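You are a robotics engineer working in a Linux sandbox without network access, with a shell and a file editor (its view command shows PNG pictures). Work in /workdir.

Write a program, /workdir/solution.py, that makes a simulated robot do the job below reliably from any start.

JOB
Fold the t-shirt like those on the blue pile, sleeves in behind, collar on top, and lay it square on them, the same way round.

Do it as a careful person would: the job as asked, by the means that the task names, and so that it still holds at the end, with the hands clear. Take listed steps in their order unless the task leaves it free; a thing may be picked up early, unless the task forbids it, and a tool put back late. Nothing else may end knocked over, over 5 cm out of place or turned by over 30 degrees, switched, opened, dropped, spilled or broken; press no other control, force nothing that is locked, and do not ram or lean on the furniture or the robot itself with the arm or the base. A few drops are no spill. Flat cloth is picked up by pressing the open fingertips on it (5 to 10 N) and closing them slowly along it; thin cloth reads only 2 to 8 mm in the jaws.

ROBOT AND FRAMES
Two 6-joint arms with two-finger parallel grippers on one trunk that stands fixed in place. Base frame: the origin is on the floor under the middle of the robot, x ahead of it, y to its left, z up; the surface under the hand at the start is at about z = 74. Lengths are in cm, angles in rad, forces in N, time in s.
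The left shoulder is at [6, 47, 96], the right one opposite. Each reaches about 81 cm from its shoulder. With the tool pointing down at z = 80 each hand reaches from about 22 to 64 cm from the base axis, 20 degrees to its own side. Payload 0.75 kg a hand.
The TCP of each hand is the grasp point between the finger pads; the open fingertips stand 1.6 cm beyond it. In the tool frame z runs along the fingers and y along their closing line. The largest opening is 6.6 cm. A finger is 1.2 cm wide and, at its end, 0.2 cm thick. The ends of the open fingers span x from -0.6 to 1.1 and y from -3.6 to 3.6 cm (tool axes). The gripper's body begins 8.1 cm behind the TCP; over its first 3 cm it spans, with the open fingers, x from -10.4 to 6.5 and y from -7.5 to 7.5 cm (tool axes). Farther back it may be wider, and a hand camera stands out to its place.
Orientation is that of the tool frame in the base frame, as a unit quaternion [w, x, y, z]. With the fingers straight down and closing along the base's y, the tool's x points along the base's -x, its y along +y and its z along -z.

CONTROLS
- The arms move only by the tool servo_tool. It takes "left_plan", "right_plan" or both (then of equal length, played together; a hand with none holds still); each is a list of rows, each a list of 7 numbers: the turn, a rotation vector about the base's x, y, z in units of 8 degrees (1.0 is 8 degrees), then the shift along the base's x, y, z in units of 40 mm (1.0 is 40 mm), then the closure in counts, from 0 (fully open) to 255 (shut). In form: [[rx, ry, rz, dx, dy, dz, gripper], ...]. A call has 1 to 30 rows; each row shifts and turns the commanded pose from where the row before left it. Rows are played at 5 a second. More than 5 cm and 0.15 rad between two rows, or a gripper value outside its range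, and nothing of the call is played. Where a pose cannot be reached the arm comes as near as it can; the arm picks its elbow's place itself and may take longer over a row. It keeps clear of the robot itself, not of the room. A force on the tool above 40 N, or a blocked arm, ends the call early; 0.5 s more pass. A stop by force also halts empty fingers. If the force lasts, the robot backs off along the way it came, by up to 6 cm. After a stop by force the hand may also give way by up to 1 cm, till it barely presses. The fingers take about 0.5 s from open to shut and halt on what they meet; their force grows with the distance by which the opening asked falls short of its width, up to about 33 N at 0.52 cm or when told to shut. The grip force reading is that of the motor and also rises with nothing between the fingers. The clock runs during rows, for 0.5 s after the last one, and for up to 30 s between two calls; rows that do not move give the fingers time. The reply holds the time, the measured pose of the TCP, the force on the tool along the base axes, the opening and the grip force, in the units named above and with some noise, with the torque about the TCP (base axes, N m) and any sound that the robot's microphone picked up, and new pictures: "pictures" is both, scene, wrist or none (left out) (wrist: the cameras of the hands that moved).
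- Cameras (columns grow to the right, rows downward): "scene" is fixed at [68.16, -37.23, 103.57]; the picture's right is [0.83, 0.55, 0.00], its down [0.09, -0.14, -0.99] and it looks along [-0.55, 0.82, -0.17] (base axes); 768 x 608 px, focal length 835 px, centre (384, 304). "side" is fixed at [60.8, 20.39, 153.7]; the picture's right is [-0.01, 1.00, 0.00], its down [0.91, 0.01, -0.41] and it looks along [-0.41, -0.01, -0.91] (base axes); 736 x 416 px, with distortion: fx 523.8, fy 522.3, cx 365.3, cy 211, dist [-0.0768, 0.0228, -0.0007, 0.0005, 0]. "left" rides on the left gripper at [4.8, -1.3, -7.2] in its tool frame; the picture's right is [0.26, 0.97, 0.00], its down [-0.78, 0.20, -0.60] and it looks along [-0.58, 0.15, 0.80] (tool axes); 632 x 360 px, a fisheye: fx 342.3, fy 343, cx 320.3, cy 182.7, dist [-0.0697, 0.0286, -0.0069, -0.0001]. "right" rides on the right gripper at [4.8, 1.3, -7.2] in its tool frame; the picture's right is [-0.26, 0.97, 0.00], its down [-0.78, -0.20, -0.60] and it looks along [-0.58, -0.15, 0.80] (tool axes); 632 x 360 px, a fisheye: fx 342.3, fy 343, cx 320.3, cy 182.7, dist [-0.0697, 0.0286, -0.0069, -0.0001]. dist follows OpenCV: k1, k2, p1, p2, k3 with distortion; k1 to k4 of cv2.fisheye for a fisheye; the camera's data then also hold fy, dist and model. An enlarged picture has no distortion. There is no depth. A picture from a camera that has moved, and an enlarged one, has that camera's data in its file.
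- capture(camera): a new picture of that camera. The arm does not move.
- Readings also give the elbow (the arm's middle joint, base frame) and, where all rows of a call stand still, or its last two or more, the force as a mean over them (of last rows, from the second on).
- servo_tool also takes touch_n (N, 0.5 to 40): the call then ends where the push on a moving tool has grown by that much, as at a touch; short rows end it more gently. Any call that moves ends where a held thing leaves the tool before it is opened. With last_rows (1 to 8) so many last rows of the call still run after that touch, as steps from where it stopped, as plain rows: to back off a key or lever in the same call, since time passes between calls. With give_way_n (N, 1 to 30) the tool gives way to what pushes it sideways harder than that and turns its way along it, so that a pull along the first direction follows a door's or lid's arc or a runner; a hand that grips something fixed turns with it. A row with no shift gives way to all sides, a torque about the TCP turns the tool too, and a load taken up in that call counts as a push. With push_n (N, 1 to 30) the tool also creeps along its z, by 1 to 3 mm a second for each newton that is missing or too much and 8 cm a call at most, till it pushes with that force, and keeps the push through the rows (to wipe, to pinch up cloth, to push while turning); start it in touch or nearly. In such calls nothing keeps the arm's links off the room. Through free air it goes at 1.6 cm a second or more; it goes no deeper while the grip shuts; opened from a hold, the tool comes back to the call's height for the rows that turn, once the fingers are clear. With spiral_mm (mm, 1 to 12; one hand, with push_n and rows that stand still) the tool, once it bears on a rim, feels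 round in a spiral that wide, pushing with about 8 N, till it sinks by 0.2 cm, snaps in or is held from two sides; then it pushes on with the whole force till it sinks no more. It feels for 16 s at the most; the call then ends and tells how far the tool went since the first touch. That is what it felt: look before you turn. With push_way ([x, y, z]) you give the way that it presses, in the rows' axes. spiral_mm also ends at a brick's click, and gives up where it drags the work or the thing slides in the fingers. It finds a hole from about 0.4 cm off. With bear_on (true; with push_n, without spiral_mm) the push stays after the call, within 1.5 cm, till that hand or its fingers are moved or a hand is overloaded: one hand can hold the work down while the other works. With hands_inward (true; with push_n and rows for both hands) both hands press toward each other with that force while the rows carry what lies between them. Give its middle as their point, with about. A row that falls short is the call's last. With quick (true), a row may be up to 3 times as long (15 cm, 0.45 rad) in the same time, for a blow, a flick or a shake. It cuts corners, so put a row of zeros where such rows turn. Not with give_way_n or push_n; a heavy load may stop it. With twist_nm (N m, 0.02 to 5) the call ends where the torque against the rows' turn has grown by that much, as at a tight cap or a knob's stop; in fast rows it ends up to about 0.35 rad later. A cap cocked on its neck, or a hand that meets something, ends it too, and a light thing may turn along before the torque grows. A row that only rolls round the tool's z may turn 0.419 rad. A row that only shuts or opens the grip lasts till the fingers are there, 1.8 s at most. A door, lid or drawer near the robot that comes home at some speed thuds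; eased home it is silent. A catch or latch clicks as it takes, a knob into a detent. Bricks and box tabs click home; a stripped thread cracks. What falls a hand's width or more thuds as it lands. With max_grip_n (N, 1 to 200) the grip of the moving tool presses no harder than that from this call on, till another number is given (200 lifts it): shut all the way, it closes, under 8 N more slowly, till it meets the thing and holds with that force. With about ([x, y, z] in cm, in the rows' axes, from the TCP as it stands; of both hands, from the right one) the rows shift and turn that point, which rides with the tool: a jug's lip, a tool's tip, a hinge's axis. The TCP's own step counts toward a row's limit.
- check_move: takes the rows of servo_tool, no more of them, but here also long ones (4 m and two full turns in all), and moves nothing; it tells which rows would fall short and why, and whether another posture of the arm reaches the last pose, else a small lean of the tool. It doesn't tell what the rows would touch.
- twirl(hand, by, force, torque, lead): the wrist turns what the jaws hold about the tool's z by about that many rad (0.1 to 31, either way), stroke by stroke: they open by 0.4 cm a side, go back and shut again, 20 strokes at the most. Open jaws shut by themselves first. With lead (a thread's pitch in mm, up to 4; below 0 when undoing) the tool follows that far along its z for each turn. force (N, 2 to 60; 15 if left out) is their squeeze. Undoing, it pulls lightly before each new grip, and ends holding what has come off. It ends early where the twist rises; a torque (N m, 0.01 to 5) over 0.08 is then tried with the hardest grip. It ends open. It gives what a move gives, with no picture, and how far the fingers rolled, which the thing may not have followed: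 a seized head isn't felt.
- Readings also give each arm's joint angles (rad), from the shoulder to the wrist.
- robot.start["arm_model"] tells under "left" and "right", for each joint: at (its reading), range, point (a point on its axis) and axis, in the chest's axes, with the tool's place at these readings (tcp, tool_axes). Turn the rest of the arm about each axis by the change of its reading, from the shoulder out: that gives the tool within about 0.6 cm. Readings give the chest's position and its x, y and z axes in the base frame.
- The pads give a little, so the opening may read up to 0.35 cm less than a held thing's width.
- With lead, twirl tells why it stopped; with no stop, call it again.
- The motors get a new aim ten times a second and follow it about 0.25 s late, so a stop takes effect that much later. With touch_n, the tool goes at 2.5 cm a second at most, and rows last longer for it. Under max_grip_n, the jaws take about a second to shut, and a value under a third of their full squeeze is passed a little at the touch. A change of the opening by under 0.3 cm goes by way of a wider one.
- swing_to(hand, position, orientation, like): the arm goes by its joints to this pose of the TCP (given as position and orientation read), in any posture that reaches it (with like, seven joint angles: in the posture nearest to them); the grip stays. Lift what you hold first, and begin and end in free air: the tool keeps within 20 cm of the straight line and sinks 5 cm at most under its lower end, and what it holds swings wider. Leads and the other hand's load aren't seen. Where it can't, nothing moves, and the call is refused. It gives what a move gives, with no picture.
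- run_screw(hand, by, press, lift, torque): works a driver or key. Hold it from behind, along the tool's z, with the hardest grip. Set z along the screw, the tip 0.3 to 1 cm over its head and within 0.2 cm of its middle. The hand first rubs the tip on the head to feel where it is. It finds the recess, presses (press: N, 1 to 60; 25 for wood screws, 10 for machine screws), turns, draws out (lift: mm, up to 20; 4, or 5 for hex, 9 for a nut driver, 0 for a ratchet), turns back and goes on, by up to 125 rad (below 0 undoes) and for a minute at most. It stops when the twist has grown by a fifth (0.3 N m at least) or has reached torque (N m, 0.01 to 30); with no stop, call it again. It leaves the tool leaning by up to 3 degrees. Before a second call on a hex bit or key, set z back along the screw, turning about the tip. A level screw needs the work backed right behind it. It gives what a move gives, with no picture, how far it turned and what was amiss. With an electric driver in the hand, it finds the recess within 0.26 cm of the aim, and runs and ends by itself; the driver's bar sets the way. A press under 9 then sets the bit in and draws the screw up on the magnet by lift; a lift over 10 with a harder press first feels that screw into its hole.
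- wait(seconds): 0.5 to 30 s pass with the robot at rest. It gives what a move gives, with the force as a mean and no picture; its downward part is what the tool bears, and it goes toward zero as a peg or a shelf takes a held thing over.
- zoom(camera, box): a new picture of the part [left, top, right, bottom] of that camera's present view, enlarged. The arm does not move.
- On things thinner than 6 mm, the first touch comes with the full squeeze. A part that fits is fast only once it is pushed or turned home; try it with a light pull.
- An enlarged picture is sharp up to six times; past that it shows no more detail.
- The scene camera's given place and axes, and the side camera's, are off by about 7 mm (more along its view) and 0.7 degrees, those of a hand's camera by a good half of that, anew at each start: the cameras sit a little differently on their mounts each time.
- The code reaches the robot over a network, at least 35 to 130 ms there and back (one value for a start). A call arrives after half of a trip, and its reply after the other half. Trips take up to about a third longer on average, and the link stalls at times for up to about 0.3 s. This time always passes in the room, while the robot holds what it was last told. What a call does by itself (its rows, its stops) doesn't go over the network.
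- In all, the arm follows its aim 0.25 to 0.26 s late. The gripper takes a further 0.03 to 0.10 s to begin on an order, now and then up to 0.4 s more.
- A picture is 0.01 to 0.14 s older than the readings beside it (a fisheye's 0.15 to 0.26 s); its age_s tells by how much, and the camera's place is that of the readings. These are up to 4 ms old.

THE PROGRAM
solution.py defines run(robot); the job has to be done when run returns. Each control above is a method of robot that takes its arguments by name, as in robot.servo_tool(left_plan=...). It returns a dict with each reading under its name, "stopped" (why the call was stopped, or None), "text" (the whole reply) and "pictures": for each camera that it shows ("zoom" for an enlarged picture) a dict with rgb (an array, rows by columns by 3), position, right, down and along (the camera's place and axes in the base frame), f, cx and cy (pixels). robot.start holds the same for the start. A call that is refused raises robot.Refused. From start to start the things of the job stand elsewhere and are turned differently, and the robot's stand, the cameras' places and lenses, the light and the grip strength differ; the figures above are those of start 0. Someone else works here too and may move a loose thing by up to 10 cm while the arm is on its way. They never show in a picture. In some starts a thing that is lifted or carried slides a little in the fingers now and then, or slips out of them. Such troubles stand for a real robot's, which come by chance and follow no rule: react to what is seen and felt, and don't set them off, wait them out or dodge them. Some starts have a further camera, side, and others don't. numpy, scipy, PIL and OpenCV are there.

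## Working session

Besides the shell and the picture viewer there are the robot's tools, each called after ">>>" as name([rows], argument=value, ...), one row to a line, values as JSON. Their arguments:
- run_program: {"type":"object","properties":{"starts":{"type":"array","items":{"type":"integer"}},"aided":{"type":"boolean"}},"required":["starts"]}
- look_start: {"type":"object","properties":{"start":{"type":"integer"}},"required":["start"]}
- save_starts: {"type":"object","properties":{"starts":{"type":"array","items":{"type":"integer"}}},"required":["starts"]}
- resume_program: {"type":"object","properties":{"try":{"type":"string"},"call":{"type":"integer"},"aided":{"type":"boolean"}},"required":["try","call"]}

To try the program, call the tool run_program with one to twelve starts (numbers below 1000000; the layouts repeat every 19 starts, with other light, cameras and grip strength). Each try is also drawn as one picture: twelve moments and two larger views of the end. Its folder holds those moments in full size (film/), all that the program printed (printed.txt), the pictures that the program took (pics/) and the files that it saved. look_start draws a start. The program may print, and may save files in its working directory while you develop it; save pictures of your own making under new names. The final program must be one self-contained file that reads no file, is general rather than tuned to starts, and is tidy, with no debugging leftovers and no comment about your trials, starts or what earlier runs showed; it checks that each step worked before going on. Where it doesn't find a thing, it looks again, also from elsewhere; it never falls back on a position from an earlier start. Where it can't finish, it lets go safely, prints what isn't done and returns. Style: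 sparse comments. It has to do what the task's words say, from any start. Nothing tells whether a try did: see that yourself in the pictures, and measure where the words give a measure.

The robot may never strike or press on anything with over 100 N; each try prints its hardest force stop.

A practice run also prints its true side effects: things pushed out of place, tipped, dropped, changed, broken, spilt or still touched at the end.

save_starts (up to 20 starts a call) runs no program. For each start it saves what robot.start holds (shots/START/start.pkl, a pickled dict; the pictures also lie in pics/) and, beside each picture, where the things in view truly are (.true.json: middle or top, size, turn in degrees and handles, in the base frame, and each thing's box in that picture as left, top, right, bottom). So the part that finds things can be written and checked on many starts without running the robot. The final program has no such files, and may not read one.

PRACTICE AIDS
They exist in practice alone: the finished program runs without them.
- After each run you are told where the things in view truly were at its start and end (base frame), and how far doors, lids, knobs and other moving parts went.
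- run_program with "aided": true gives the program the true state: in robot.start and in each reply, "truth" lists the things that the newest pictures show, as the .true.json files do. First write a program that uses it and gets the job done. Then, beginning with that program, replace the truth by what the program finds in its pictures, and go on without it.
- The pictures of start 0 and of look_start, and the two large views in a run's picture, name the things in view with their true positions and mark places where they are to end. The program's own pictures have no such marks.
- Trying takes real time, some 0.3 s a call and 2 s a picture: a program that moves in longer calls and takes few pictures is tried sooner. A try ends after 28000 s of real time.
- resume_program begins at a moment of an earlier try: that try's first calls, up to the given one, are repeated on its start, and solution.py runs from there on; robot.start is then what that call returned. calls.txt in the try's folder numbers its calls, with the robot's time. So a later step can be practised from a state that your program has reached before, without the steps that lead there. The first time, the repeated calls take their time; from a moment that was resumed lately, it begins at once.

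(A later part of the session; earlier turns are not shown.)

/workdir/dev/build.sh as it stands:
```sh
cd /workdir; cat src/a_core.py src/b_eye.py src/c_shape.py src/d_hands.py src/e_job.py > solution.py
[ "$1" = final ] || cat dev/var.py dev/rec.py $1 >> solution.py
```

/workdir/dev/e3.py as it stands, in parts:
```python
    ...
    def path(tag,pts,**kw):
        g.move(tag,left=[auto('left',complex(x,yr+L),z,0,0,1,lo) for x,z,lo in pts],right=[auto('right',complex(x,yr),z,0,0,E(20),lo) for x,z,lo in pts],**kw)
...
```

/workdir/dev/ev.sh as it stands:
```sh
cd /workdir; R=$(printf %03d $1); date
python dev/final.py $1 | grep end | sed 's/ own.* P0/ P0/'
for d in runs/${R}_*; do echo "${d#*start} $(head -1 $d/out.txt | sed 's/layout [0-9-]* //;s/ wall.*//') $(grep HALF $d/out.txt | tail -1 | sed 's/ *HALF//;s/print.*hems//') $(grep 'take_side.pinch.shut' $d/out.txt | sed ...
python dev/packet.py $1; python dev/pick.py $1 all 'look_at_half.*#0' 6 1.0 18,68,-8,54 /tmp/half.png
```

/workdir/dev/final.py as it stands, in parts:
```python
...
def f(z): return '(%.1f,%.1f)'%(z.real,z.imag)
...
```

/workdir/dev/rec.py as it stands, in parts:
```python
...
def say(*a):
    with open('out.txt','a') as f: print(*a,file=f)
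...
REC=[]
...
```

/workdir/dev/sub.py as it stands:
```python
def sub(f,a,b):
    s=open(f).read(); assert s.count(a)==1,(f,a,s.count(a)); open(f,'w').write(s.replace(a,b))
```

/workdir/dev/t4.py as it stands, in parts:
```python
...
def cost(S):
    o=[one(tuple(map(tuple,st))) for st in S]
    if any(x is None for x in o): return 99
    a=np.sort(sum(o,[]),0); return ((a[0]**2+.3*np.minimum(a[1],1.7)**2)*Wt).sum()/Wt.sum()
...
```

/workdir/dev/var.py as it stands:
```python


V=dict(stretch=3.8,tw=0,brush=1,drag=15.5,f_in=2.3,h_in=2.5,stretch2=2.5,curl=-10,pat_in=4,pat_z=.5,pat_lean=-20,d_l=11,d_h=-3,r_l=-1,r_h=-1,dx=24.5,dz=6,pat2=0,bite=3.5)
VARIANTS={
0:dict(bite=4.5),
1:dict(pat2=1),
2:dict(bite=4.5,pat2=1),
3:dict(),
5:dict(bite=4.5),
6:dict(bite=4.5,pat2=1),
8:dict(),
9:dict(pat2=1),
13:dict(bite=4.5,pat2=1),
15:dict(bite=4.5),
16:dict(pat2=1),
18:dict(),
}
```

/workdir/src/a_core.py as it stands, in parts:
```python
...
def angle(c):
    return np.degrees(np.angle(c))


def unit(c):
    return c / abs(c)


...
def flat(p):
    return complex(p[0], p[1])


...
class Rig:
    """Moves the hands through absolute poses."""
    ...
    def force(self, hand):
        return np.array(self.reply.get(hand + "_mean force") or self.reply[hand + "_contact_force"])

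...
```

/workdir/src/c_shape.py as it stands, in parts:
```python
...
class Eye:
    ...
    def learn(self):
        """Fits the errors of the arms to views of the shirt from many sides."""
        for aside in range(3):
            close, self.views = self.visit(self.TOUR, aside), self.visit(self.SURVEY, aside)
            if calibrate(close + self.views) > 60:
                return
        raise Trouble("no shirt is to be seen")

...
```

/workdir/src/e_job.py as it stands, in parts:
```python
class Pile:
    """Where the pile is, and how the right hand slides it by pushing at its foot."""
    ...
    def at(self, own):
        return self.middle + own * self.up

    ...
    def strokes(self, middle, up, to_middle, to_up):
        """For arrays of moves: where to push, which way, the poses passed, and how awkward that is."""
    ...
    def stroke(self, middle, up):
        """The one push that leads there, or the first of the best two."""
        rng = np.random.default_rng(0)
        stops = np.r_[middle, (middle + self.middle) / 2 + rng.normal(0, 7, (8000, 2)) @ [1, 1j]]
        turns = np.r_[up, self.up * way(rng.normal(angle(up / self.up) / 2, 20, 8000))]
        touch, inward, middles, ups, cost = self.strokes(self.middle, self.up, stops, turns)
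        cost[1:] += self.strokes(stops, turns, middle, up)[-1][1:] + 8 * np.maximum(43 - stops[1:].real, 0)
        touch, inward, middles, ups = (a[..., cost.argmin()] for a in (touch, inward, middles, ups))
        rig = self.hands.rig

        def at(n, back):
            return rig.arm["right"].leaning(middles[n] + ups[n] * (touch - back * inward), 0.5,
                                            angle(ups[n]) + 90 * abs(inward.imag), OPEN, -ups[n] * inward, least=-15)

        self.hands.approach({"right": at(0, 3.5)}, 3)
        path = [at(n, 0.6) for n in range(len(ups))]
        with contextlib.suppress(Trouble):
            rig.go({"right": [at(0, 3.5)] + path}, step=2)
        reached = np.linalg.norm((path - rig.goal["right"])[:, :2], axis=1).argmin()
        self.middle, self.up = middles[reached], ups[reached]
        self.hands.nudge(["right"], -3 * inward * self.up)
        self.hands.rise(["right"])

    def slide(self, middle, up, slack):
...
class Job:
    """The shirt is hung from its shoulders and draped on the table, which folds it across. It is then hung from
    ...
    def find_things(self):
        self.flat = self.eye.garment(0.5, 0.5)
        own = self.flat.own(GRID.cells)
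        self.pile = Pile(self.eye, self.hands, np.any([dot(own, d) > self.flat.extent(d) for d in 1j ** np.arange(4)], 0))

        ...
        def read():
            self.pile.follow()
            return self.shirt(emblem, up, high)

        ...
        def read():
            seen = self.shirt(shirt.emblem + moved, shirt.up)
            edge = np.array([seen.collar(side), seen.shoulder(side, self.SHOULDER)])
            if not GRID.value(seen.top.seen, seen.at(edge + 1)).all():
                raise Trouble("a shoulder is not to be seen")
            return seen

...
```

View /tmp/a.png

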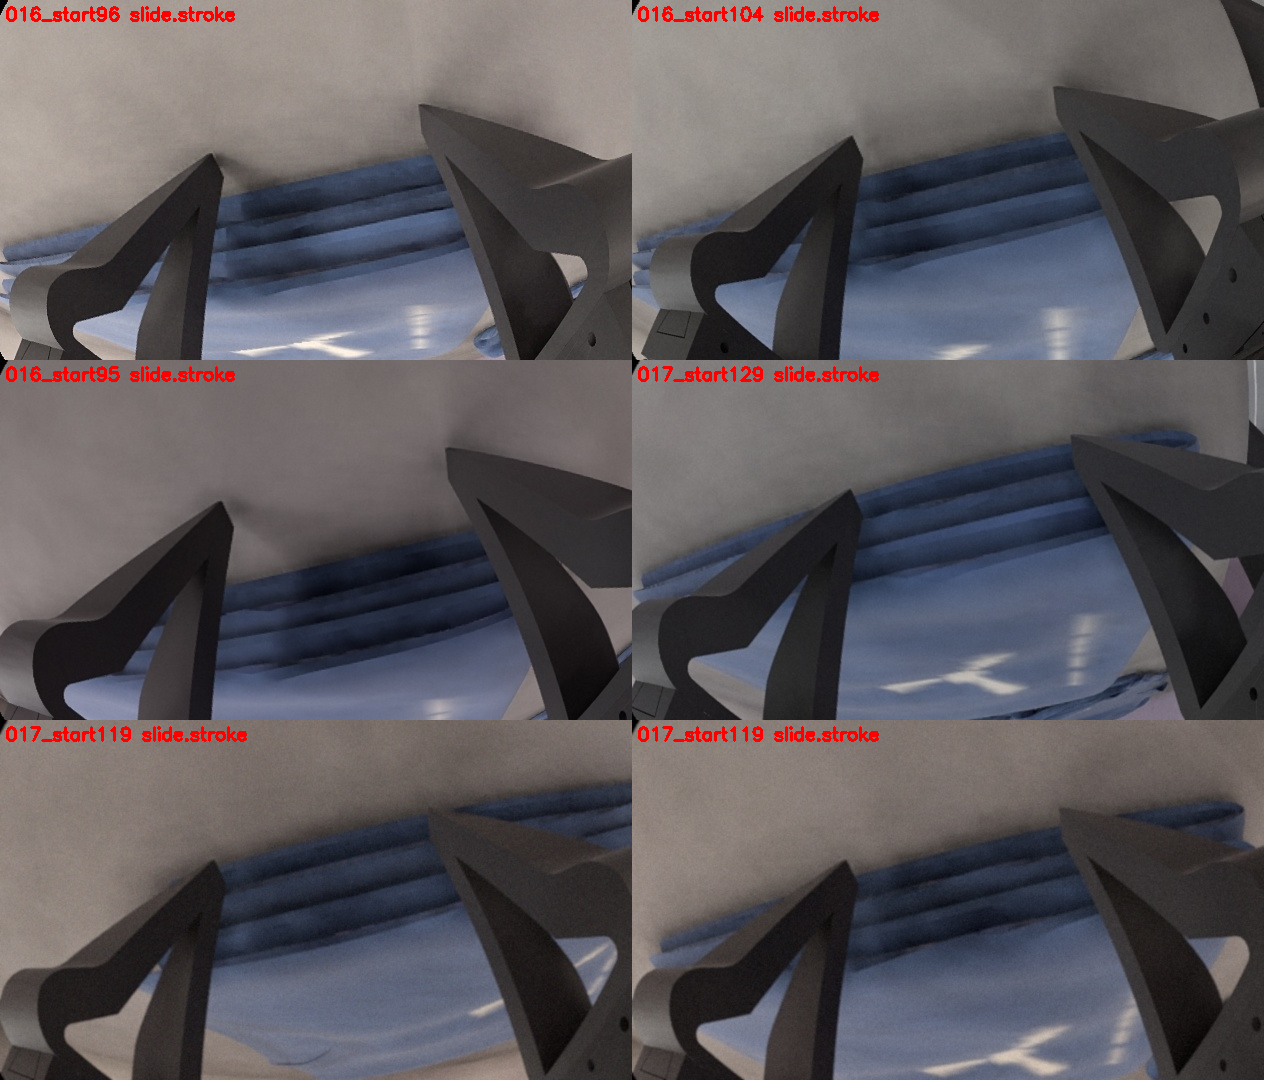

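```bash
cd /workdir && python - <<'EOF'
import sys; sys.path.insert(0,'dev')
from sub import sub
sub('src/e_job.py','''(touch - back * inward), 0.5,''','''(touch - back * inward), V["z0"] + V["zr"] * n / 6,''')
sub('src/e_job.py','path = [at(n, 0.6) for','path = [at(n, 0) for')
sub('src/e_job.py','''        cost[1:] += self.strokes(stops, turns, middle, up)[-1][1:] + 8 * np.maximum(43 - stops[1:].real, 0)
''','''        faults = np.maximum([43 - stops.real, 4 - abs(stops - self.middle)], 0).sum(0)
        cost[1:] += (self.strokes(stops, turns, middle, up)[-1] + 8 * faults)[1:]
''')
sub('dev/var.py','bite=3.5)','bite=3.5,z0=-0.2,zr=0)')
EOF
cat > dev/exp_push.py <<'EOF'


V['pics']=0
_go=Rig.go
def go2(self,paths,**kw):
    if kw.get('step')==2 and len(paths['right'])==8:
        o=[]
        try:
            for n,m in ((0,1),(1,4),(4,6),(6,8)):
                _go(self,{'right':paths['right'][n:m]},**kw); f=self.force('right'); o.append('%.1f/%.0f/%.0f'%(self.read('right')[2]-74,np.hypot(*f[:2]),f[2]))
        finally: say('FORCES',*o)
    else: _go(self,paths,**kw)
Rig.go=go2
_st=Pile.stroke; _fo=Pile.follow
def st2(self,*a):
    m,u=self.middle,self.up; _st(self,*a); self.plan=(m,u,self.middle,self.up)
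def fo2(self):
    _fo(self)
    if hasattr(self,'plan'):
        m,u,m2,u2=self.plan; s=REC[0].seen
        say('PLAN %.0f cm %.0f deg'%(abs(m2-m),angle(u2/u)),'miss',np.round((self.middle-m2)/unit(m2-m),1),'%.0f'%angle(self.up/u2),'shear',np.round(flat(s['P1']['centre'])-flat(s['P0']['centre']),1),s['P1']['yaw']-s['P0']['yaw'])
Pile.stroke=st2; Pile.follow=fo2
def fold(self):
    self.eye.learn(); self.find_things(); home=self.pile.middle,self.pile.up
    for z in ((-0.7,0),(-0.2,0),(-0.5,1.4)):
        V['z0'],V['zr']=z; say('VARIANT',z)
        with contextlib.suppress(Trouble): self.pile.slide(self.DOCK+1-9j,self.DOCK_UP,2.5)
        with contextlib.suppress(Trouble): self.pile.slide(*home,2)
Job.fold=fold
EOF
sh dev/ev.sh 17 | grep -v 'STOP stopped in row.*40 N' | cut -c1-200; sh dev/build.sh dev/exp_push.py
```

```text
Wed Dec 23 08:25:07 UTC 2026
 114  end (15.2,12.6) (-17.8,11.9) (-16.1,-16.5) (18.6,-14.1) neck (17.9,0.3) z0.2 top 3.6 P0 4.7/-6 P1 0.9/-1
 115  end (13.2,15.6) (-17.1,14.6) (-18.0,-15.7) (16.5,-13.2) neck (16.5,-0.1) z0.2 top 4.5 P0 0.4/0 P1 0.7/4
 116  end (13.1,15.9) (-18.4,13.9) (-18.3,-13.5) (15.2,-12.1) neck (15.2,-0.9) z0.2 top 4.0 P0 12.4/-35 P1 0.4/2
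 117  end (13.5,14.9) (-18.0,12.5) (-16.9,-14.6) (15.6,-13.4) neck (15.8,0.2) z0.2 top 3.8 P0 6.8/-10 P1 0.1/-3
 120  end (14.2,13.4) (-17.4,13.1) (-17.4,-15.1) (16.6,-13.8) neck (16.0,0.5) z0.2 top 3.5 P0 2.1/-1 P1 1.9/2
 122  end (13.5,14.8) (-17.8,14.7) (-20.0,-14.0) (14.3,-12.8) neck (14.5,-0.9) z0.2 top 3.7 P0 0.8/2 P1 1.0/2
 123  end (15.0,14.8) (-17.1,13.5) (-17.3,-13.4) (14.6,-14.3) neck (15.8,-0.7) z0.2 top 3.9 P0 0.4/-1 P1 0.5/1
 127  end (14.1,14.8) (-15.6,15.7) (-18.6,-13.9) (16.3,-10.6) neck (16.5,-1.1) z0.2 top 3.5 P0 1.4/3 P1 0.7/5
 130  end (13.8,15.5) (-17.9,13.9) (-18.2,-15.0) (14.3,-13.5) neck (15.3,0.6) z0.2 top 4.0 P0 1.8/4 P1 1.1/1
 132  end (15.8,13.4) (-17.0,14.2) (-16.8,-13.4) (14.7,-15.0) neck (16.3,1.7) z0.2 top 4.7 P0 1.6/-1 P1 1.2/-2
114 {'bite': 4.5} below 14.2 skew 0.4 [11.6+20.4j 14.3-24.6j] l0.75 r0.75 
 TROUBLE slide.stroke._t ('a move was stopped: stopped in row 11 (right hand): the force on the tool passed its limit at 40 N (the readings are from
115 {'pat2': 1} below 13.8 skew -5.8 [17.2+18.2j 14. -27.3j] l0.66 r0.71 
116 {'bite': 4.5, 'pat2': 1} below 13.9 skew -1.0 [16.2+21.4j 15.3-24.2j] l0.82 r0.79 
 TROUBLE slide.stroke._t ('a move was stopped: stopped in row 22 (right hand): the force on the tool passed its limit at 40 N (the readings are from
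117 {} below 14.1 skew -1.9 [16. +22.6j 15.9-20.3j] l0.73 r0.66 
 TROUBLE slide.stroke._t ('a move was stopped: stopped in row 8 (right hand): the force on the tool passed its limit at 40 N (the readings are from 
 TROUBLE slide.stroke._t ('a move was stopped: stopped in row 9 (right hand): the force on the tool passed its limit at 40 N (the readings are from 
119 {'bite': 4.5} below 13.4 skew -3.9 [17.5+18.8j 15.2-26.4j] 
 TROUBLE slide.stroke._t ('a move was stopped: stopped in row 16 (right hand): the force on the tool passed its limit at 40 N (the readings are from
 TROUBLE slide._t ('the pile does not slide as it is pushed',)
120 {'bite': 4.5, 'pat2': 1} below 13.3 skew -2.0 [17.8+19.6j 15.8-26.8j] l0.75 r0.75 
 TROUBLE _t ('it does not lie square',)
122 {} below 13.8 skew -1.5 [14.8+22.5j 15.3-20.1j] l0.67 r0.7 
 TROUBLE slide.stroke._t ('a move was stopped: stopped in row 14 (right hand): the force on the tool passed its limit at 40 N (the readings are from
 TROUBLE slide.stroke._t ('a move was stopped: stopped in row 10 (right hand): the force on the tool passed its limit at 40 N (the readings are from
123 {'pat2': 1} below 13.6 skew -1.6 [15.8+22.2j 14.7-19.j ] l0.78 r0.66 
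127 {'bite': 4.5, 'pat2': 1} below 13.9 skew -1.6 [15.8+20.7j 15.2-25.j ] l0.62 r0.62 
 TROUBLE slide.stroke._t ('a move was stopped: stopped in row 18 (right hand): the force on the tool passed its limit at 40 N (the readings are from
 TROUBLE slide.stroke._t ('a move was stopped: stopped in row 8 (right hand): the force on the tool passed its limit at 40 N (the readings are from 
129 {'bite': 4.5} below 14.4 skew -2.5 [16.4+20.j 14.3-25.6j] 
 TROUBLE slide.stroke._t ('a move was stopped: stopped in row 13 (right hand): the force on the tool passed its limit at 40 N (the readings are from
 TROUBLE slide.stroke._t ('a move was stopped: stopped in row 9 (right hand): the force on the tool passed its limit at 40 N (the readings are from 
 TROUBLE slide.stroke._t ('a move was stopped: stopped in row 10 (right hand): the force on the tool passed its limit at 40 N (the readings are from
 TROUBLE slide.stroke._t ('a move was stopped: stopped in row 11 (right hand): the force on the tool passed its limit at 40 N (the readings are from
 TROUBLE slide._t ('the pile does not slide as it is pushed',)
130 {'pat2': 1} below 13.8 skew 0.2 [14.9+22.3j 15.3-21.4j] l0.58 r0.67 
 TROUBLE slide.stroke._t ('a move was stopped: stopped in row 22 (right hand): the force on the tool passed its limit at 40 N (the readings are from
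132 {} below 14.2 skew 0.3 [15.4+21.j 15.6-20.5j] l0.84 r0.71 
 TROUBLE slide.stroke._t ('a move was stopped: stopped in row 21 (right hand): the force on the tool passed its limit at 40 N (the readings are from
```

>>> run_program(starts=[96,104,117,129], aided=true)

```text
start 96: the program ran to its end; ended at 328 s after 243 calls; force stops 1, the hardest at 40 N; side effects: none; picture: runs/018_start96/film.png
truly, at the start (base frame, cm): blue work t-shirt middle [51.6, 13.3, 74.7], its own corners (two of the hem, then the upper outer ends) [[51.1, 23.9, 76.7], [31.9, 39.3, 74.2], [46.3, 3.5, 77.1], [66.1, -4.6, 76.2]], the middle of its top edge [51.7, -16.8, 74.2], 67% lying open
truly, at the end (base frame, cm): blue work t-shirt middle [49.3, 10.9, 74.9], its own corners (two of the hem, then the upper outer ends) [[49.8, 22.1, 76.5], [32.0, 39.9, 74.2], [43.6, 1.8, 78.8], [57.7, -8.0, 76.0]], the middle of its top edge [45.2, -14.6, 75.0], 60% lying open; folded blue t-shirt middle [52.6, -42.3, 76.9], turned -103.0 degrees
truly, parts that move: mailer left inner wall turns from 90 (shut) to 0 (open) degrees: -0 at the start, -0 to -0 on the way, -0 at the end; mailer left outer wall turns from 90 (shut) to 0 (open) degrees: -0 at the start, -0 to -0 on the way, -0 at the end; mailer left front ear turns from 90 (shut) to 0 (open) degrees: -0 at the start, -0 to -0 on the way, -0 at the end; mailer left wall top turns from 90 (shut) to 0 (open) degrees: -0 at the start, -0 to -0 on the way, -0 at the end; mailer left back ear turns from 90 (shut) to 0 (open) degrees: 0 at the start, 0 to 0 on the way, 0 at the end; mailer left lid wing turns from 90 (shut) to 0 (open) degrees: 0 at the start, 0 to 0 on the way, 0 at the end; mailer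 lid turns from 90 (shut) to 0 (open) degrees: -0 at the start, -0 to -0 on the way, -0 at the end; mailer tuck flap turns from 90 (shut) to 0 (open) degrees: -0 at the start, -0 to -0 on the way, -0 at the end

start 104: the program ran to its end; ended at 499 s after 329 calls; force stops 21, the hardest at 62 N; side effects: none; picture: runs/018_start104/film.png
truly, at the start (base frame, cm): blue work t-shirt middle [47.0, 15.9, 74.7], its own corners (two of the hem, then the upper outer ends) [[48.0, 26.6, 76.7], [31.4, 44.6, 74.2], [40.3, 7.1, 77.1], [58.6, -3.9, 76.2]], the middle of its top edge [42.7, -13.8, 74.2], 68% lying open
truly, at the end (base frame, cm): blue work t-shirt middle [35.1, -1.6, 74.3], its own corners (two of the hem, then the upper outer ends) [[40.5, 7.4, 75.9], [33.7, 36.4, 74.3], [24.3, -7.2, 77.4], [35.0, -23.5, 76.0]], the middle of its top edge [19.3, -26.6, 74.2], 62% lying open; folded blue t-shirt middle [45.3, -43.2, 76.9], turned -70.0 degrees
truly, parts that move: mailer back wall turns from 90 (shut) to 0 (open) degrees: -0 at the start, -0 to -0 on the way, -0 at the end; mailer lid turns from 90 (shut) to 0 (open) degrees: -0 at the start, -0 to -0 on the way, -0 at the end; mailer left inner wall turns from 90 (shut) to 0 (open) degrees: -0 at the start, -0 to -0 on the way, -0 at the end; mailer left wall top turns from 90 (shut) to 0 (open) degrees: -0 at the start, -0 to -0 on the way, -0 at the end; mailer left outer wall turns from 90 (shut) to 0 (open) degrees: -0 at the start, -0 to -0 on the way, -0 at the end; mailer left front ear turns from 90 (shut) to 0 (open) degrees: -0 at the start, -0 to -0 on the way, -0 at the end; mailer left back ear turns from 90 (shut) to 0 (open) degrees: 0 at the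 start, 0 to 0 on the way, 0 at the end; mailer left lid wing turns from 90 (shut) to 0 (open) degrees: 0 at the start, 0 to 0 on the way, 0 at the end
solution.py:36: RuntimeWarning: invalid value encountered in scalar divide
  return c / abs(c)
solution.py:1244: RuntimeWarning: invalid value encountered in scalar divide
  say('PLAN %.0f cm %.0f deg'%(abs(m2-m),angle(u2/u)),'miss',np.round((self.middle-m2)/unit(m2-m),1),'%.0f'%angle(self.up/u2),'shear',np.round(flat(s['P1']['centre'])-flat(s['P0']['centre']),1),s['P1']['yaw']-s['P0']['yaw'])

start 117: the program ran to its end; ended at 294 s after 201 calls; force stops 14, the hardest at 50 N; side effects: none; picture: runs/018_start117/film.png
truly, at the start (base frame, cm): blue work t-shirt middle [51.9, 12.0, 74.7], its own corners (two of the hem, then the upper outer ends) [[50.5, 22.6, 76.7], [30.2, 36.4, 74.2], [47.4, 1.9, 77.1], [67.8, -4.5, 76.2]], the middle of its top edge [54.6, -17.9, 74.2], 67% lying open
truly, at the end (base frame, cm): blue work t-shirt middle [38.5, -4.6, 75.0], its own corners (two of the hem, then the upper outer ends) [[42.0, 4.8, 76.2], [30.2, 32.0, 74.2], [33.2, -12.6, 76.8], [40.5, -24.2, 75.2]], the middle of its top edge [31.1, -28.8, 74.1], 58% lying open; folded blue t-shirt middle [42.0, -45.3, 76.9], turned -97.0 degrees
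truly, parts that move: mailer left inner wall turns from 90 (shut) to 0 (open) degrees: -0 at the start, -0 to -0 on the way, -0 at the end; mailer left outer wall turns from 90 (shut) to 0 (open) degrees: -0 at the start, -0 to -0 on the way, -0 at the end; mailer left front ear turns from 90 (shut) to 0 (open) degrees: -0 at the start, -0 to -0 on the way, -0 at the end; mailer left wall top turns from 90 (shut) to 0 (open) degrees: -0 at the start, -0 to -0 on the way, -0 at the end; mailer left back ear turns from 90 (shut) to 0 (open) degrees: 0 at the start, 0 to 0 on the way, 0 at the end; mailer left lid wing turns from 90 (shut) to 0 (open) degrees: 0 at the start, 0 to 0 on the way, 0 at the end
solution.py:36: RuntimeWarning: invalid value encountered in scalar divide
  return c / abs(c)
solution.py:1244: RuntimeWarning: invalid value encountered in scalar divide
  say('PLAN %.0f cm %.0f deg'%(abs(m2-m),angle(u2/u)),'miss',np.round((self.middle-m2)/unit(m2-m),1),'%.0f'%angle(self.up/u2),'shear',np.round(flat(s['P1']['centre'])-flat(s['P0']['centre']),1),s['P1']['yaw']-s['P0']['yaw'])

start 129: the program ran to its end; ended at 314 s after 219 calls; force stops 7, the hardest at 56 N; side effects: none; picture: runs/018_start129/film.png
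truly, at the start (base frame, cm): blue work t-shirt middle [47.8, 13.0, 74.7], its own corners (two of the hem, then the upper outer ends) [[46.4, 23.6, 76.7], [25.9, 37.2, 74.2], [43.4, 2.8, 77.1], [63.8, -3.5, 76.2]], the middle of its top edge [50.6, -16.9, 74.2], 67% lying open
truly, at the end (base frame, cm): blue work t-shirt middle [32.4, -5.7, 73.2], its own corners (two of the hem, then the upper outer ends) [[35.9, -2.9, 75.9], [30.3, 26.6, 74.2], [18.5, -13.6, 51.5], [36.6, -13.0, 79.4]], the middle of its top edge [29.8, -21.0, 74.2], 42% lying open; folded blue t-shirt middle [41.7, -47.9, 76.9], turned -85.0 degrees
truly, parts that move: mailer left inner wall turns from 90 (shut) to 0 (open) degrees: -0 at the start, -0 to -0 on the way, -0 at the end; mailer left wall top turns from 90 (shut) to 0 (open) degrees: -0 at the start, -0 to -0 on the way, -0 at the end; mailer left outer wall turns from 90 (shut) to 0 (open) degrees: -0 at the start, -0 to -0 on the way, -0 at the end; mailer left front ear turns from 90 (shut) to 0 (open) degrees: -0 at the start, -0 to -0 on the way, -0 at the end; mailer front wall turns from 90 (shut) to 0 (open) degrees: 0 at the start, 0 to 0 on the way, 0 at the end; mailer left back ear turns from 90 (shut) to 0 (open) degrees: 0 at the start, 0 to 0 on the way, 0 at the end; mailer left lid wing turns from 90 (shut) to 0 (open) degrees: 0 at the start, 0 to 0 on the way, 0 at the end; mailer back wall turns from 90 (shut) to 0 (open) degrees: -0 at the start, -0 to -0 on the way, -0 at the end
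solution.py:36: RuntimeWarning: invalid value encountered in scalar divide
  return c / abs(c)
solution.py:1244: RuntimeWarning: invalid value encountered in scalar divide
  say('PLAN %.0f cm %.0f deg'%(abs(m2-m),angle(u2/u)),'miss',np.round((self.middle-m2)/unit(m2-m),1),'%.0f'%angle(self.up/u2),'shear',np.round(flat(s['P1']['centre'])-flat(s['P0']['centre']),1),s['P1']['yaw']-s['P0']['yaw'])
```

```bash
cd /workdir; for d in runs/018_*; do echo == $d; grep 'VARIANT\|FORCES\|PLAN\|STOP' $d/out.txt | sed 's/STOP stopped in.*/STOP/' | awk '/FORCES|STOP/{printf "%s ",$0; next}{print}' | tr -s ' '; done
```

```text
== runs/018_start104
VARIANT (-0.7, 0)
FORCES 0.5/12/17 0.5/18/18 0.4/16/17 0.4/13/14 PLAN 4 cm -7 deg miss (-1.2-1j) 2 shear (-0.3-1.6j) -1.0
 STOP FORCES 0.7/10/19 0.5/11/4 PLAN 5 cm -26 deg miss (0.8-1.3j) 5 shear (0.2+4.3j) -23.0
 STOP FORCES PLAN 0 cm 0 deg miss (nan+nanj) 1 shear (-0.7+0.2j) -2.0
FORCES 0.5/20/26 0.6/17/15 0.6/18/15 0.6/18/17 PLAN 4 cm -3 deg miss (-0.1+0.2j) -1 shear (-0.9-3.8j) -4.0
 STOP FORCES PLAN 0 cm 0 deg miss (nan+nanj) 1 shear (-0.9-3.8j) -4.0
 STOP FORCES PLAN 0 cm 0 deg miss (nan+nanj) -1 shear (-0.9-3.8j) -4.0
 STOP FORCES 0.3/18/30 0.3/27/30 PLAN 0 cm 0 deg miss (nan+nanj) 1 shear (-0.9-3.8j) -4.0
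 STOP FORCES 0.4/7/18 0.4/20/23 0.4/21/24 PLAN 0 cm 0 deg miss (nan+nanj) -1 shear (-0.9-3.8j) -4.0
 STOP FORCES 0.4/11/20 0.3/22/24 PLAN 0 cm 0 deg miss (nan+nanj) 1 shear (-0.9-3.8j) -4.0
 STOP FORCES 0.4/9/19 0.3/19/20 PLAN 0 cm 0 deg miss (nan+nanj) -1 shear (-0.9-3.8j) -4.0
FORCES 0.4/8/19 0.3/19/21 0.3/21/24 0.3/23/26 PLAN 4 cm 11 deg miss (-2.8+0.3j) -8 shear (-1.1-2.5j) -1.0
FORCES 0.6/9/23 0.6/16/15 0.7/17/15 0.6/18/12 PLAN 4 cm 14 deg miss (-1.3+0.8j) -2 shear -5.5j 10.0
VARIANT (-0.2, 0)
 STOP FORCES 0.6/3/8 0.6/8/10 PLAN 6 cm -34 deg miss (-0.3-2j) -1 shear (1.8+1.4j) -25.0
FORCES 0.3/1/14 1.2/20/16 0.5/16/12 0.5/15/11 PLAN 4 cm -18 deg miss (1.9-1.7j) 7 shear (-3.1+5.3j) -35.0
 STOP FORCES PLAN 0 cm 0 deg miss (nan+nanj) 1 shear (-3.1+5.3j) -35.0
 STOP FORCES PLAN 0 cm 0 deg miss (nan+nanj) -1 shear (-3.1+5.3j) -35.0
 STOP FORCES PLAN 0 cm 0 deg miss (nan+nanj) 1 shear (-3.1+5.3j) -35.0
 STOP FORCES PLAN 0 cm 0 deg miss (nan+nanj) -1 shear (-3.1+5.3j) -35.0
 STOP FORCES 0.3/11/30 PLAN 0 cm 0 deg miss (nan+nanj) 1 shear (-3.1+5.3j) -35.0
FORCES 0.6/0/2 0.2/4/2 0.2/9/9 0.2/6/3 PLAN 4 cm 12 deg miss (-1.4+0.4j) -2 shear (-1.4+7.5j) -25.0
 STOP FORCES 0.6/2/3 STOP None ["right hand out of reach, approached as far as the arm can: row 1 (row 1: the arm would meet the robot's body; short by 0.4 cm and 0.0 rad)"] PLAN 0 cm 0 deg miss (nan+nanj) 1 shear (-1.4+7.5j) -25.0
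 STOP None ["right hand out of reach, approached as far as the arm can: row 2 (row 2: the arm would meet the robot's body; short by 1.6 cm and 0.0 rad)"] STOP FORCES 2.7/3/4 STOP None ["right hand out of reach, approached as far as the arm can: row 1 (row 1: the arm would meet the robot's body; short by 2.6 cm and 0.0 rad)"] PLAN 0 cm -0 deg miss (nan+nanj) -1 shear (-1.4+7.5j) -25.0
 STOP None ["right hand out of reach, approached as far as the arm can: row 1 (row 1: the arm would meet the robot's body; short by 0.6 cm and 0.0 rad)"] STOP FORCES 2.3/5/6 STOP None ["right hand out of reach, approached as far as the arm can: row 1 (row 1: the arm would meet the robot's body; short by 0.9 cm and 0.0 rad)"] STOP None ["right hand out of reach, approached as far as the arm can: row 1 (row 1: the arm would meet the robot's body; short by 3.4 cm and 0.0 rad)"] PLAN 0 cm 0 deg miss (nan+nanj) 1 shear (-1.4+7.5j) -25.0
 STOP None ["right hand out of reach, approached as far as the arm can: row 1 (row 1: the arm would meet the robot's body; short by 0.6 cm and 0.0 rad)"] STOP FORCES 2.7/3/6 STOP None ["right hand out of reach, approached as far as the arm can: row 1 (row 1: the arm would meet the robot's body; short by 2.4 cm and 0.0 rad)"] PLAN 0 cm 0 deg miss (nan+nanj) -1 shear (-1.4+7.5j) -25.0
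VARIANT (-0.5, 1.4)
 STOP FORCES 0.5/16/33 PLAN 0 cm 0 deg miss (nan+nanj) 1 shear (-1.4+7.5j) -25.0
 STOP FORCES PLAN 0 cm -0 deg miss (nan+nanj) -1 shear (-1.4+7.5j) -25.0
 STOP FORCES 0.5/14/28 PLAN 0 cm 0 deg miss (nan+nanj) 1 shear (-1.4+7.5j) -25.0
FORCES 0.8/1/2 1.0/5/1 1.4/5/2 2.0/9/7 PLAN 7 cm -30 deg miss (-0.2+0.9j) 8 shear (4.8+4.7j) -46.0
FORCES 0.5/1/3 0.4/9/0 0.4/8/-3 0.9/7/-2 PLAN 3 cm -12 deg miss (3.2-0.5j) -1 shear (4.8+4.7j) -46.0
FORCES 0.9/5/5 0.8/7/1 0.9/7/-2 1.2/6/-4 PLAN 3 cm 1 deg miss (-0.4-0.4j) 1 shear (4.8+4.7j) -46.0
FORCES 1.0/1/2 1.0/5/1 1.5/6/4 1.8/6/4 PLAN 5 cm 13 deg miss (-0.9+0.2j) -1 shear (4.8+4.7j) -46.0
FORCES 0.3/1/1 1.0/4/1 1.1/7/-2 2.1/4/-1 PLAN 14 cm 69 deg miss (0.2-0.4j) -1 shear (-1.3-2.9j) 23.0
== runs/018_start117
VARIANT (-0.7, 0)
 STOP FORCES 0.6/1/3 0.3/5/-0 PLAN 4 cm -18 deg miss (2-0.5j) -4 shear (0.7+0.2j) 1.0
 STOP FORCES STOP None ["right hand out of reach, approached as far as the arm can: row 1 (row 1: the arm would meet the robot's body; short by 1.9 cm and 0.0 rad)"] PLAN 0 cm 0 deg miss (nan+nanj) -1 shear (0.7+0.2j) 1.0
 STOP FORCES STOP None ["right hand out of reach, approached as far as the arm can: row 1 (row 1: the arm would meet the robot's body; short by 2.6 cm and 0.0 rad)"] PLAN 0 cm 0 deg miss (nan+nanj) 1 shear (0.7+0.2j) 1.0
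 STOP None ["right hand out of reach, approached as far as the arm can: row 2 (row 2: the arm would meet the robot's body; short by 1.2 cm and 0.0 rad)"] STOP FORCES 0.7/2/1 STOP None ["right hand out of reach, approached as far as the arm can: row 1 (row 1: the arm would meet the robot's body; short by 2.7 cm and 0.0 rad)"] PLAN 0 cm 0 deg miss (nan+nanj) -1 shear (0.7+0.2j) 1.0
 STOP None ["right hand out of reach, approached as far as the arm can: row 2 (row 2: the arm would meet the robot's body; short by 0.6 cm and 0.0 rad)"] STOP FORCES 0.3/9/24 STOP None ["right hand out of reach, approached as far as the arm can: row 1 (row 1: the arm would meet the robot's body; short by 2.8 cm and 0.0 rad)"] PLAN 0 cm 0 deg miss (nan+nanj) 1 shear (0.7+0.2j) 1.0
 STOP None ["right hand out of reach, approached as far as the arm can: row 2 (row 2: the arm would meet the robot's body; short by 1.2 cm and 0.0 rad)"] STOP FORCES 0.8/0/2 STOP None ["right hand out of reach, approached as far as the arm can: row 1 (row 1: the arm would meet the robot's body; short by 2.5 cm and 0.0 rad)"] PLAN 0 cm 0 deg miss (nan+nanj) -1 shear (0.7+0.2j) 1.0
FORCES 0.1/7/15 0.1/9/14 0.1/9/14 0.1/9/13 PLAN 6 cm 22 deg miss (-0.3+1j) 1 shear (-0.7-5.8j) 25.0
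VARIANT (-0.2, 0)
 STOP FORCES 0.4/1/14 PLAN 0 cm 0 deg miss (nan+nanj) -4 shear (0.1+1j) 2.0
 STOP FORCES 0.2/3/14 PLAN 0 cm 0 deg miss (nan+nanj) 1 shear (0.1+1j) 2.0
 STOP FORCES 0.7/1/2 PLAN 0 cm 0 deg miss (nan+nanj) -4 shear (0.4+1.9j) -1.0
 STOP FORCES 0.5/1/1 PLAN 0 cm 0 deg miss (nan+nanj) 1 shear (0.4+1.9j) -1.0
 STOP FORCES 0.2/2/12 PLAN 0 cm 0 deg miss (nan+nanj) -1 shear (0.4+1.9j) -1.0
 STOP FORCES 0.4/2/2 PLAN 0 cm 0 deg miss (nan+nanj) -2 shear (0.7+2.4j) -3.0
FORCES 0.1/3/4 0.1/8/5 0.1/8/4 0.1/8/4 PLAN 3 cm 8 deg miss (0.8+0.9j) 1 shear (-1-1.7j) 5.0
VARIANT (-0.5, 1.4)
 STOP FORCES 0.4/1/3 PLAN 0 cm 0 deg miss (nan+nanj) -4 shear (0.1+0.9j) 1.0
 STOP FORCES 0.2/6/23 PLAN 0 cm 0 deg miss (nan+nanj) -1 shear (0.1+0.9j) 1.0
FORCES 0.7/1/2 0.7/4/-3 1.5/5/2 1.9/7/7 PLAN 12 cm -50 deg miss (0.3-1.1j) 4 shear (7.7+11.2j) -45.0
FORCES 1.2/0/8 0.6/12/7 0.6/8/0 1.2/6/-2 PLAN 13 cm 50 deg miss (1.5+0.4j) 1 shear (-1.3-0.6j) 5.0
== runs/018_start129
VARIANT (-0.7, 0)
 STOP FORCES 0.4/0/2 0.2/4/-1 PLAN 6 cm -21 deg miss (1.8-0.2j) -4 shear (1.7+8.3j) -22.0
 STOP FORCES 0.6/0/2 0.3/6/5 PLAN 4 cm -15 deg miss (0.8-0.7j) -2 shear (3.7+12.6j) -39.0
 STOP FORCES PLAN 0 cm 0 deg miss (nan+nanj) -1 shear (3.7+12.6j) -39.0
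 STOP FORCES -0.0/4/34 PLAN 0 cm 0 deg miss (nan+nanj) 1 shear (3.7+12.6j) -39.0
 STOP FORCES 0.3/0/2 PLAN 0 cm 0 deg miss (nan+nanj) -2 shear (1+0.2j) 1.0
 STOP FORCES 0.4/16/26 PLAN 0 cm 0 deg miss (nan+nanj) -1 shear (1+0.2j) 1.0
FORCES 0.1/6/8 0.1/9/9 0.1/8/10 0.1/7/7 PLAN 14 cm 45 deg miss (-0.2+1.1j) 2 shear (-3.2-12.8j) 49.0
VARIANT (-0.2, 0)
FORCES 0.4/1/1 0.3/5/-3 0.6/3/2 0.5/4/2 PLAN 15 cm -70 deg miss (0.8-0.6j) 2 shear (1.4-0.1j) 1.0
FORCES 0.6/5/7 0.4/9/6 0.4/6/6 0.4/7/5 PLAN 16 cm 65 deg miss (3.1-0.9j) -4 shear 0j 2.0
FORCES 0.7/1/2 0.3/5/2 0.3/5/3 0.3/5/2 PLAN 10 cm -12 deg miss (-0.1+0.8j) 1 shear (0.3+0.7j) 1.0
FORCES 0.7/1/4 0.4/7/4 0.4/7/5 0.4/6/3 PLAN 7 cm 15 deg miss (1.5+0.5j) 1 shear (0.2-8.1j) 18.0
VARIANT (-0.5, 1.4)
 STOP FORCES 0.3/5/5 0.6/3/-3 1.0/2/-2 PLAN 14 cm -57 deg miss (1.8-0.7j) -1 shear (6.4+6.5j) -40.0
FORCES 0.5/1/3 0.7/4/3 1.1/5/1 1.6/5/2 PLAN 4 cm -0 deg miss (-0.6-0.2j) 2 shear (1.6-0.5j) 1.0
FORCES 0.4/3/4 0.2/15/4 0.8/8/1 0.5/3/-0 PLAN 4 cm -8 deg miss (3-0.6j) -1 shear (0.4-1.1j) 1.0
FORCES 0.6/2/2 0.7/2/1 1.3/5/2 1.6/5/7 PLAN 5 cm -3 deg miss (-0.7-0j) 1 shear (1.6-0.5j) -1.0
FORCES 0.2/5/5 0.1/11/1 0.5/6/-3 1.7/5/-0 PLAN 15 cm 67 deg miss (2.3-0.2j) -5 shear (0.6-0.4j) 2.0
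FORCES 0.3/0/2 0.3/5/0 0.7/5/-3 1.1/5/-2 PLAN 7 cm -5 deg miss (-0.4+0.8j) 1 shear (0.9+0.6j) 1.0
FORCES 0.3/1/3 0.2/6/-0 0.5/5/-3 1.1/5/-3 PLAN 5 cm 9 deg miss (1.4-0j) -2 shear (0.6-5.7j) 9.0
== runs/018_start96
VARIANT (-0.7, 0)
 STOP FORCES 0.3/9/13 0.4/9/11 PLAN 3 cm -16 deg miss (0.7-1.3j) -2 shear (1.4+4.3j) -15.0
FORCES 0.5/2/4 0.2/13/2 0.2/14/6 0.2/10/3 PLAN 7 cm -27 deg miss (2.9+0j) 5 shear (-6.9+9.8j) -38.0
FORCES 0.7/1/2 0.4/8/10 0.5/6/7 0.6/2/2 PLAN 4 cm -9 deg miss -1j -2 shear (-3.3+12.4j) -48.0
FORCES 0.6/3/5 0.5/11/6 0.5/11/7 0.5/11/7 PLAN 3 cm -0 deg miss (-0.6+0.4j) 1 shear (-2.8+10j) -49.0
FORCES 0.5/2/2 0.2/7/1 0.2/8/6 0.3/3/2 PLAN 8 cm 34 deg miss (1.5-0j) -2 shear (2.8+2.6j) -17.0
FORCES 0.4/1/2 -0.0/15/4 -0.0/15/3 -0.0/10/1 PLAN 5 cm 15 deg miss (1.2+0.8j) -2 shear (-0.5-2.8j) -4.0
FORCES 0.5/7/6 0.5/10/13 0.5/8/8 0.5/10/8 PLAN 4 cm 7 deg miss (-2.5+0.1j) -2 shear (-0.4-1.5j) 0.0
FORCES 0.5/5/4 0.5/7/1 0.5/3/0 0.5/4/5 PLAN 2 cm 2 deg miss (-1.5+0j) -1 shear (-0.4-0.6j) 1.0
VARIANT (-0.2, 0)
FORCES 1.3/0/2 0.7/5/-2 0.8/4/-3 0.7/2/-1 PLAN 5 cm -31 deg miss (-0.9-0.9j) 1 shear (0.1+0.1j) -1.0
FORCES 0.9/2/2 0.2/13/1 0.3/11/3 0.3/10/1 PLAN 8 cm -21 deg miss (2+0.7j) 1 shear (-6.6+6.8j) -21.0
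FORCES 1.2/1/2 0.5/5/-4 0.7/5/-4 1.0/4/-0 PLAN 12 cm 48 deg miss (0.9+1.2j) -5 shear (1.9-2.8j) 21.0
VARIANT (-0.5, 1.4)
FORCES 0.8/1/3 0.5/7/-0 0.6/5/-4 1.1/6/-3 PLAN 5 cm -6 deg miss (-0.8-0.4j) -1 shear (-0.2-0.2j) 0.0
FORCES 1.2/3/5 0.7/10/2 0.3/11/-2 0.8/7/-5 PLAN 9 cm -36 deg miss (4.3-0j) 5 shear (-11.5+7.3j) -30.0
FORCES 0.7/1/1 0.4/7/-1 0.6/6/-4 1.1/7/-3 PLAN 4 cm 0 deg miss (1.4-0.4j) -2 shear (-9+2.3j) -32.0
FORCES 1.0/1/2 1.0/2/0 1.1/3/-1 1.6/4/-1 PLAN 4 cm -3 deg miss (-0.9-1j) 1 shear (0.9+0.4j) -1.0
FORCES 0.7/2/4 0.7/11/1 0.4/13/-0 0.5/10/-4 PLAN 5 cm 21 deg miss (3-0.4j) -1 shear (-4.8-4.3j) 20.0
FORCES 1.0/1/1 1.2/5/1 1.7/5/2 2.1/4/1 PLAN 8 cm 22 deg miss (1+0.2j) -2 shear (1.6-10.2j) 39.0
FORCES 0.5/4/3 0.8/8/1 1.3/5/2 1.8/8/2 PLAN 3 cm 11 deg miss (-0.6-0.2j) -2 shear (2.3-7.7j) 47.0
```

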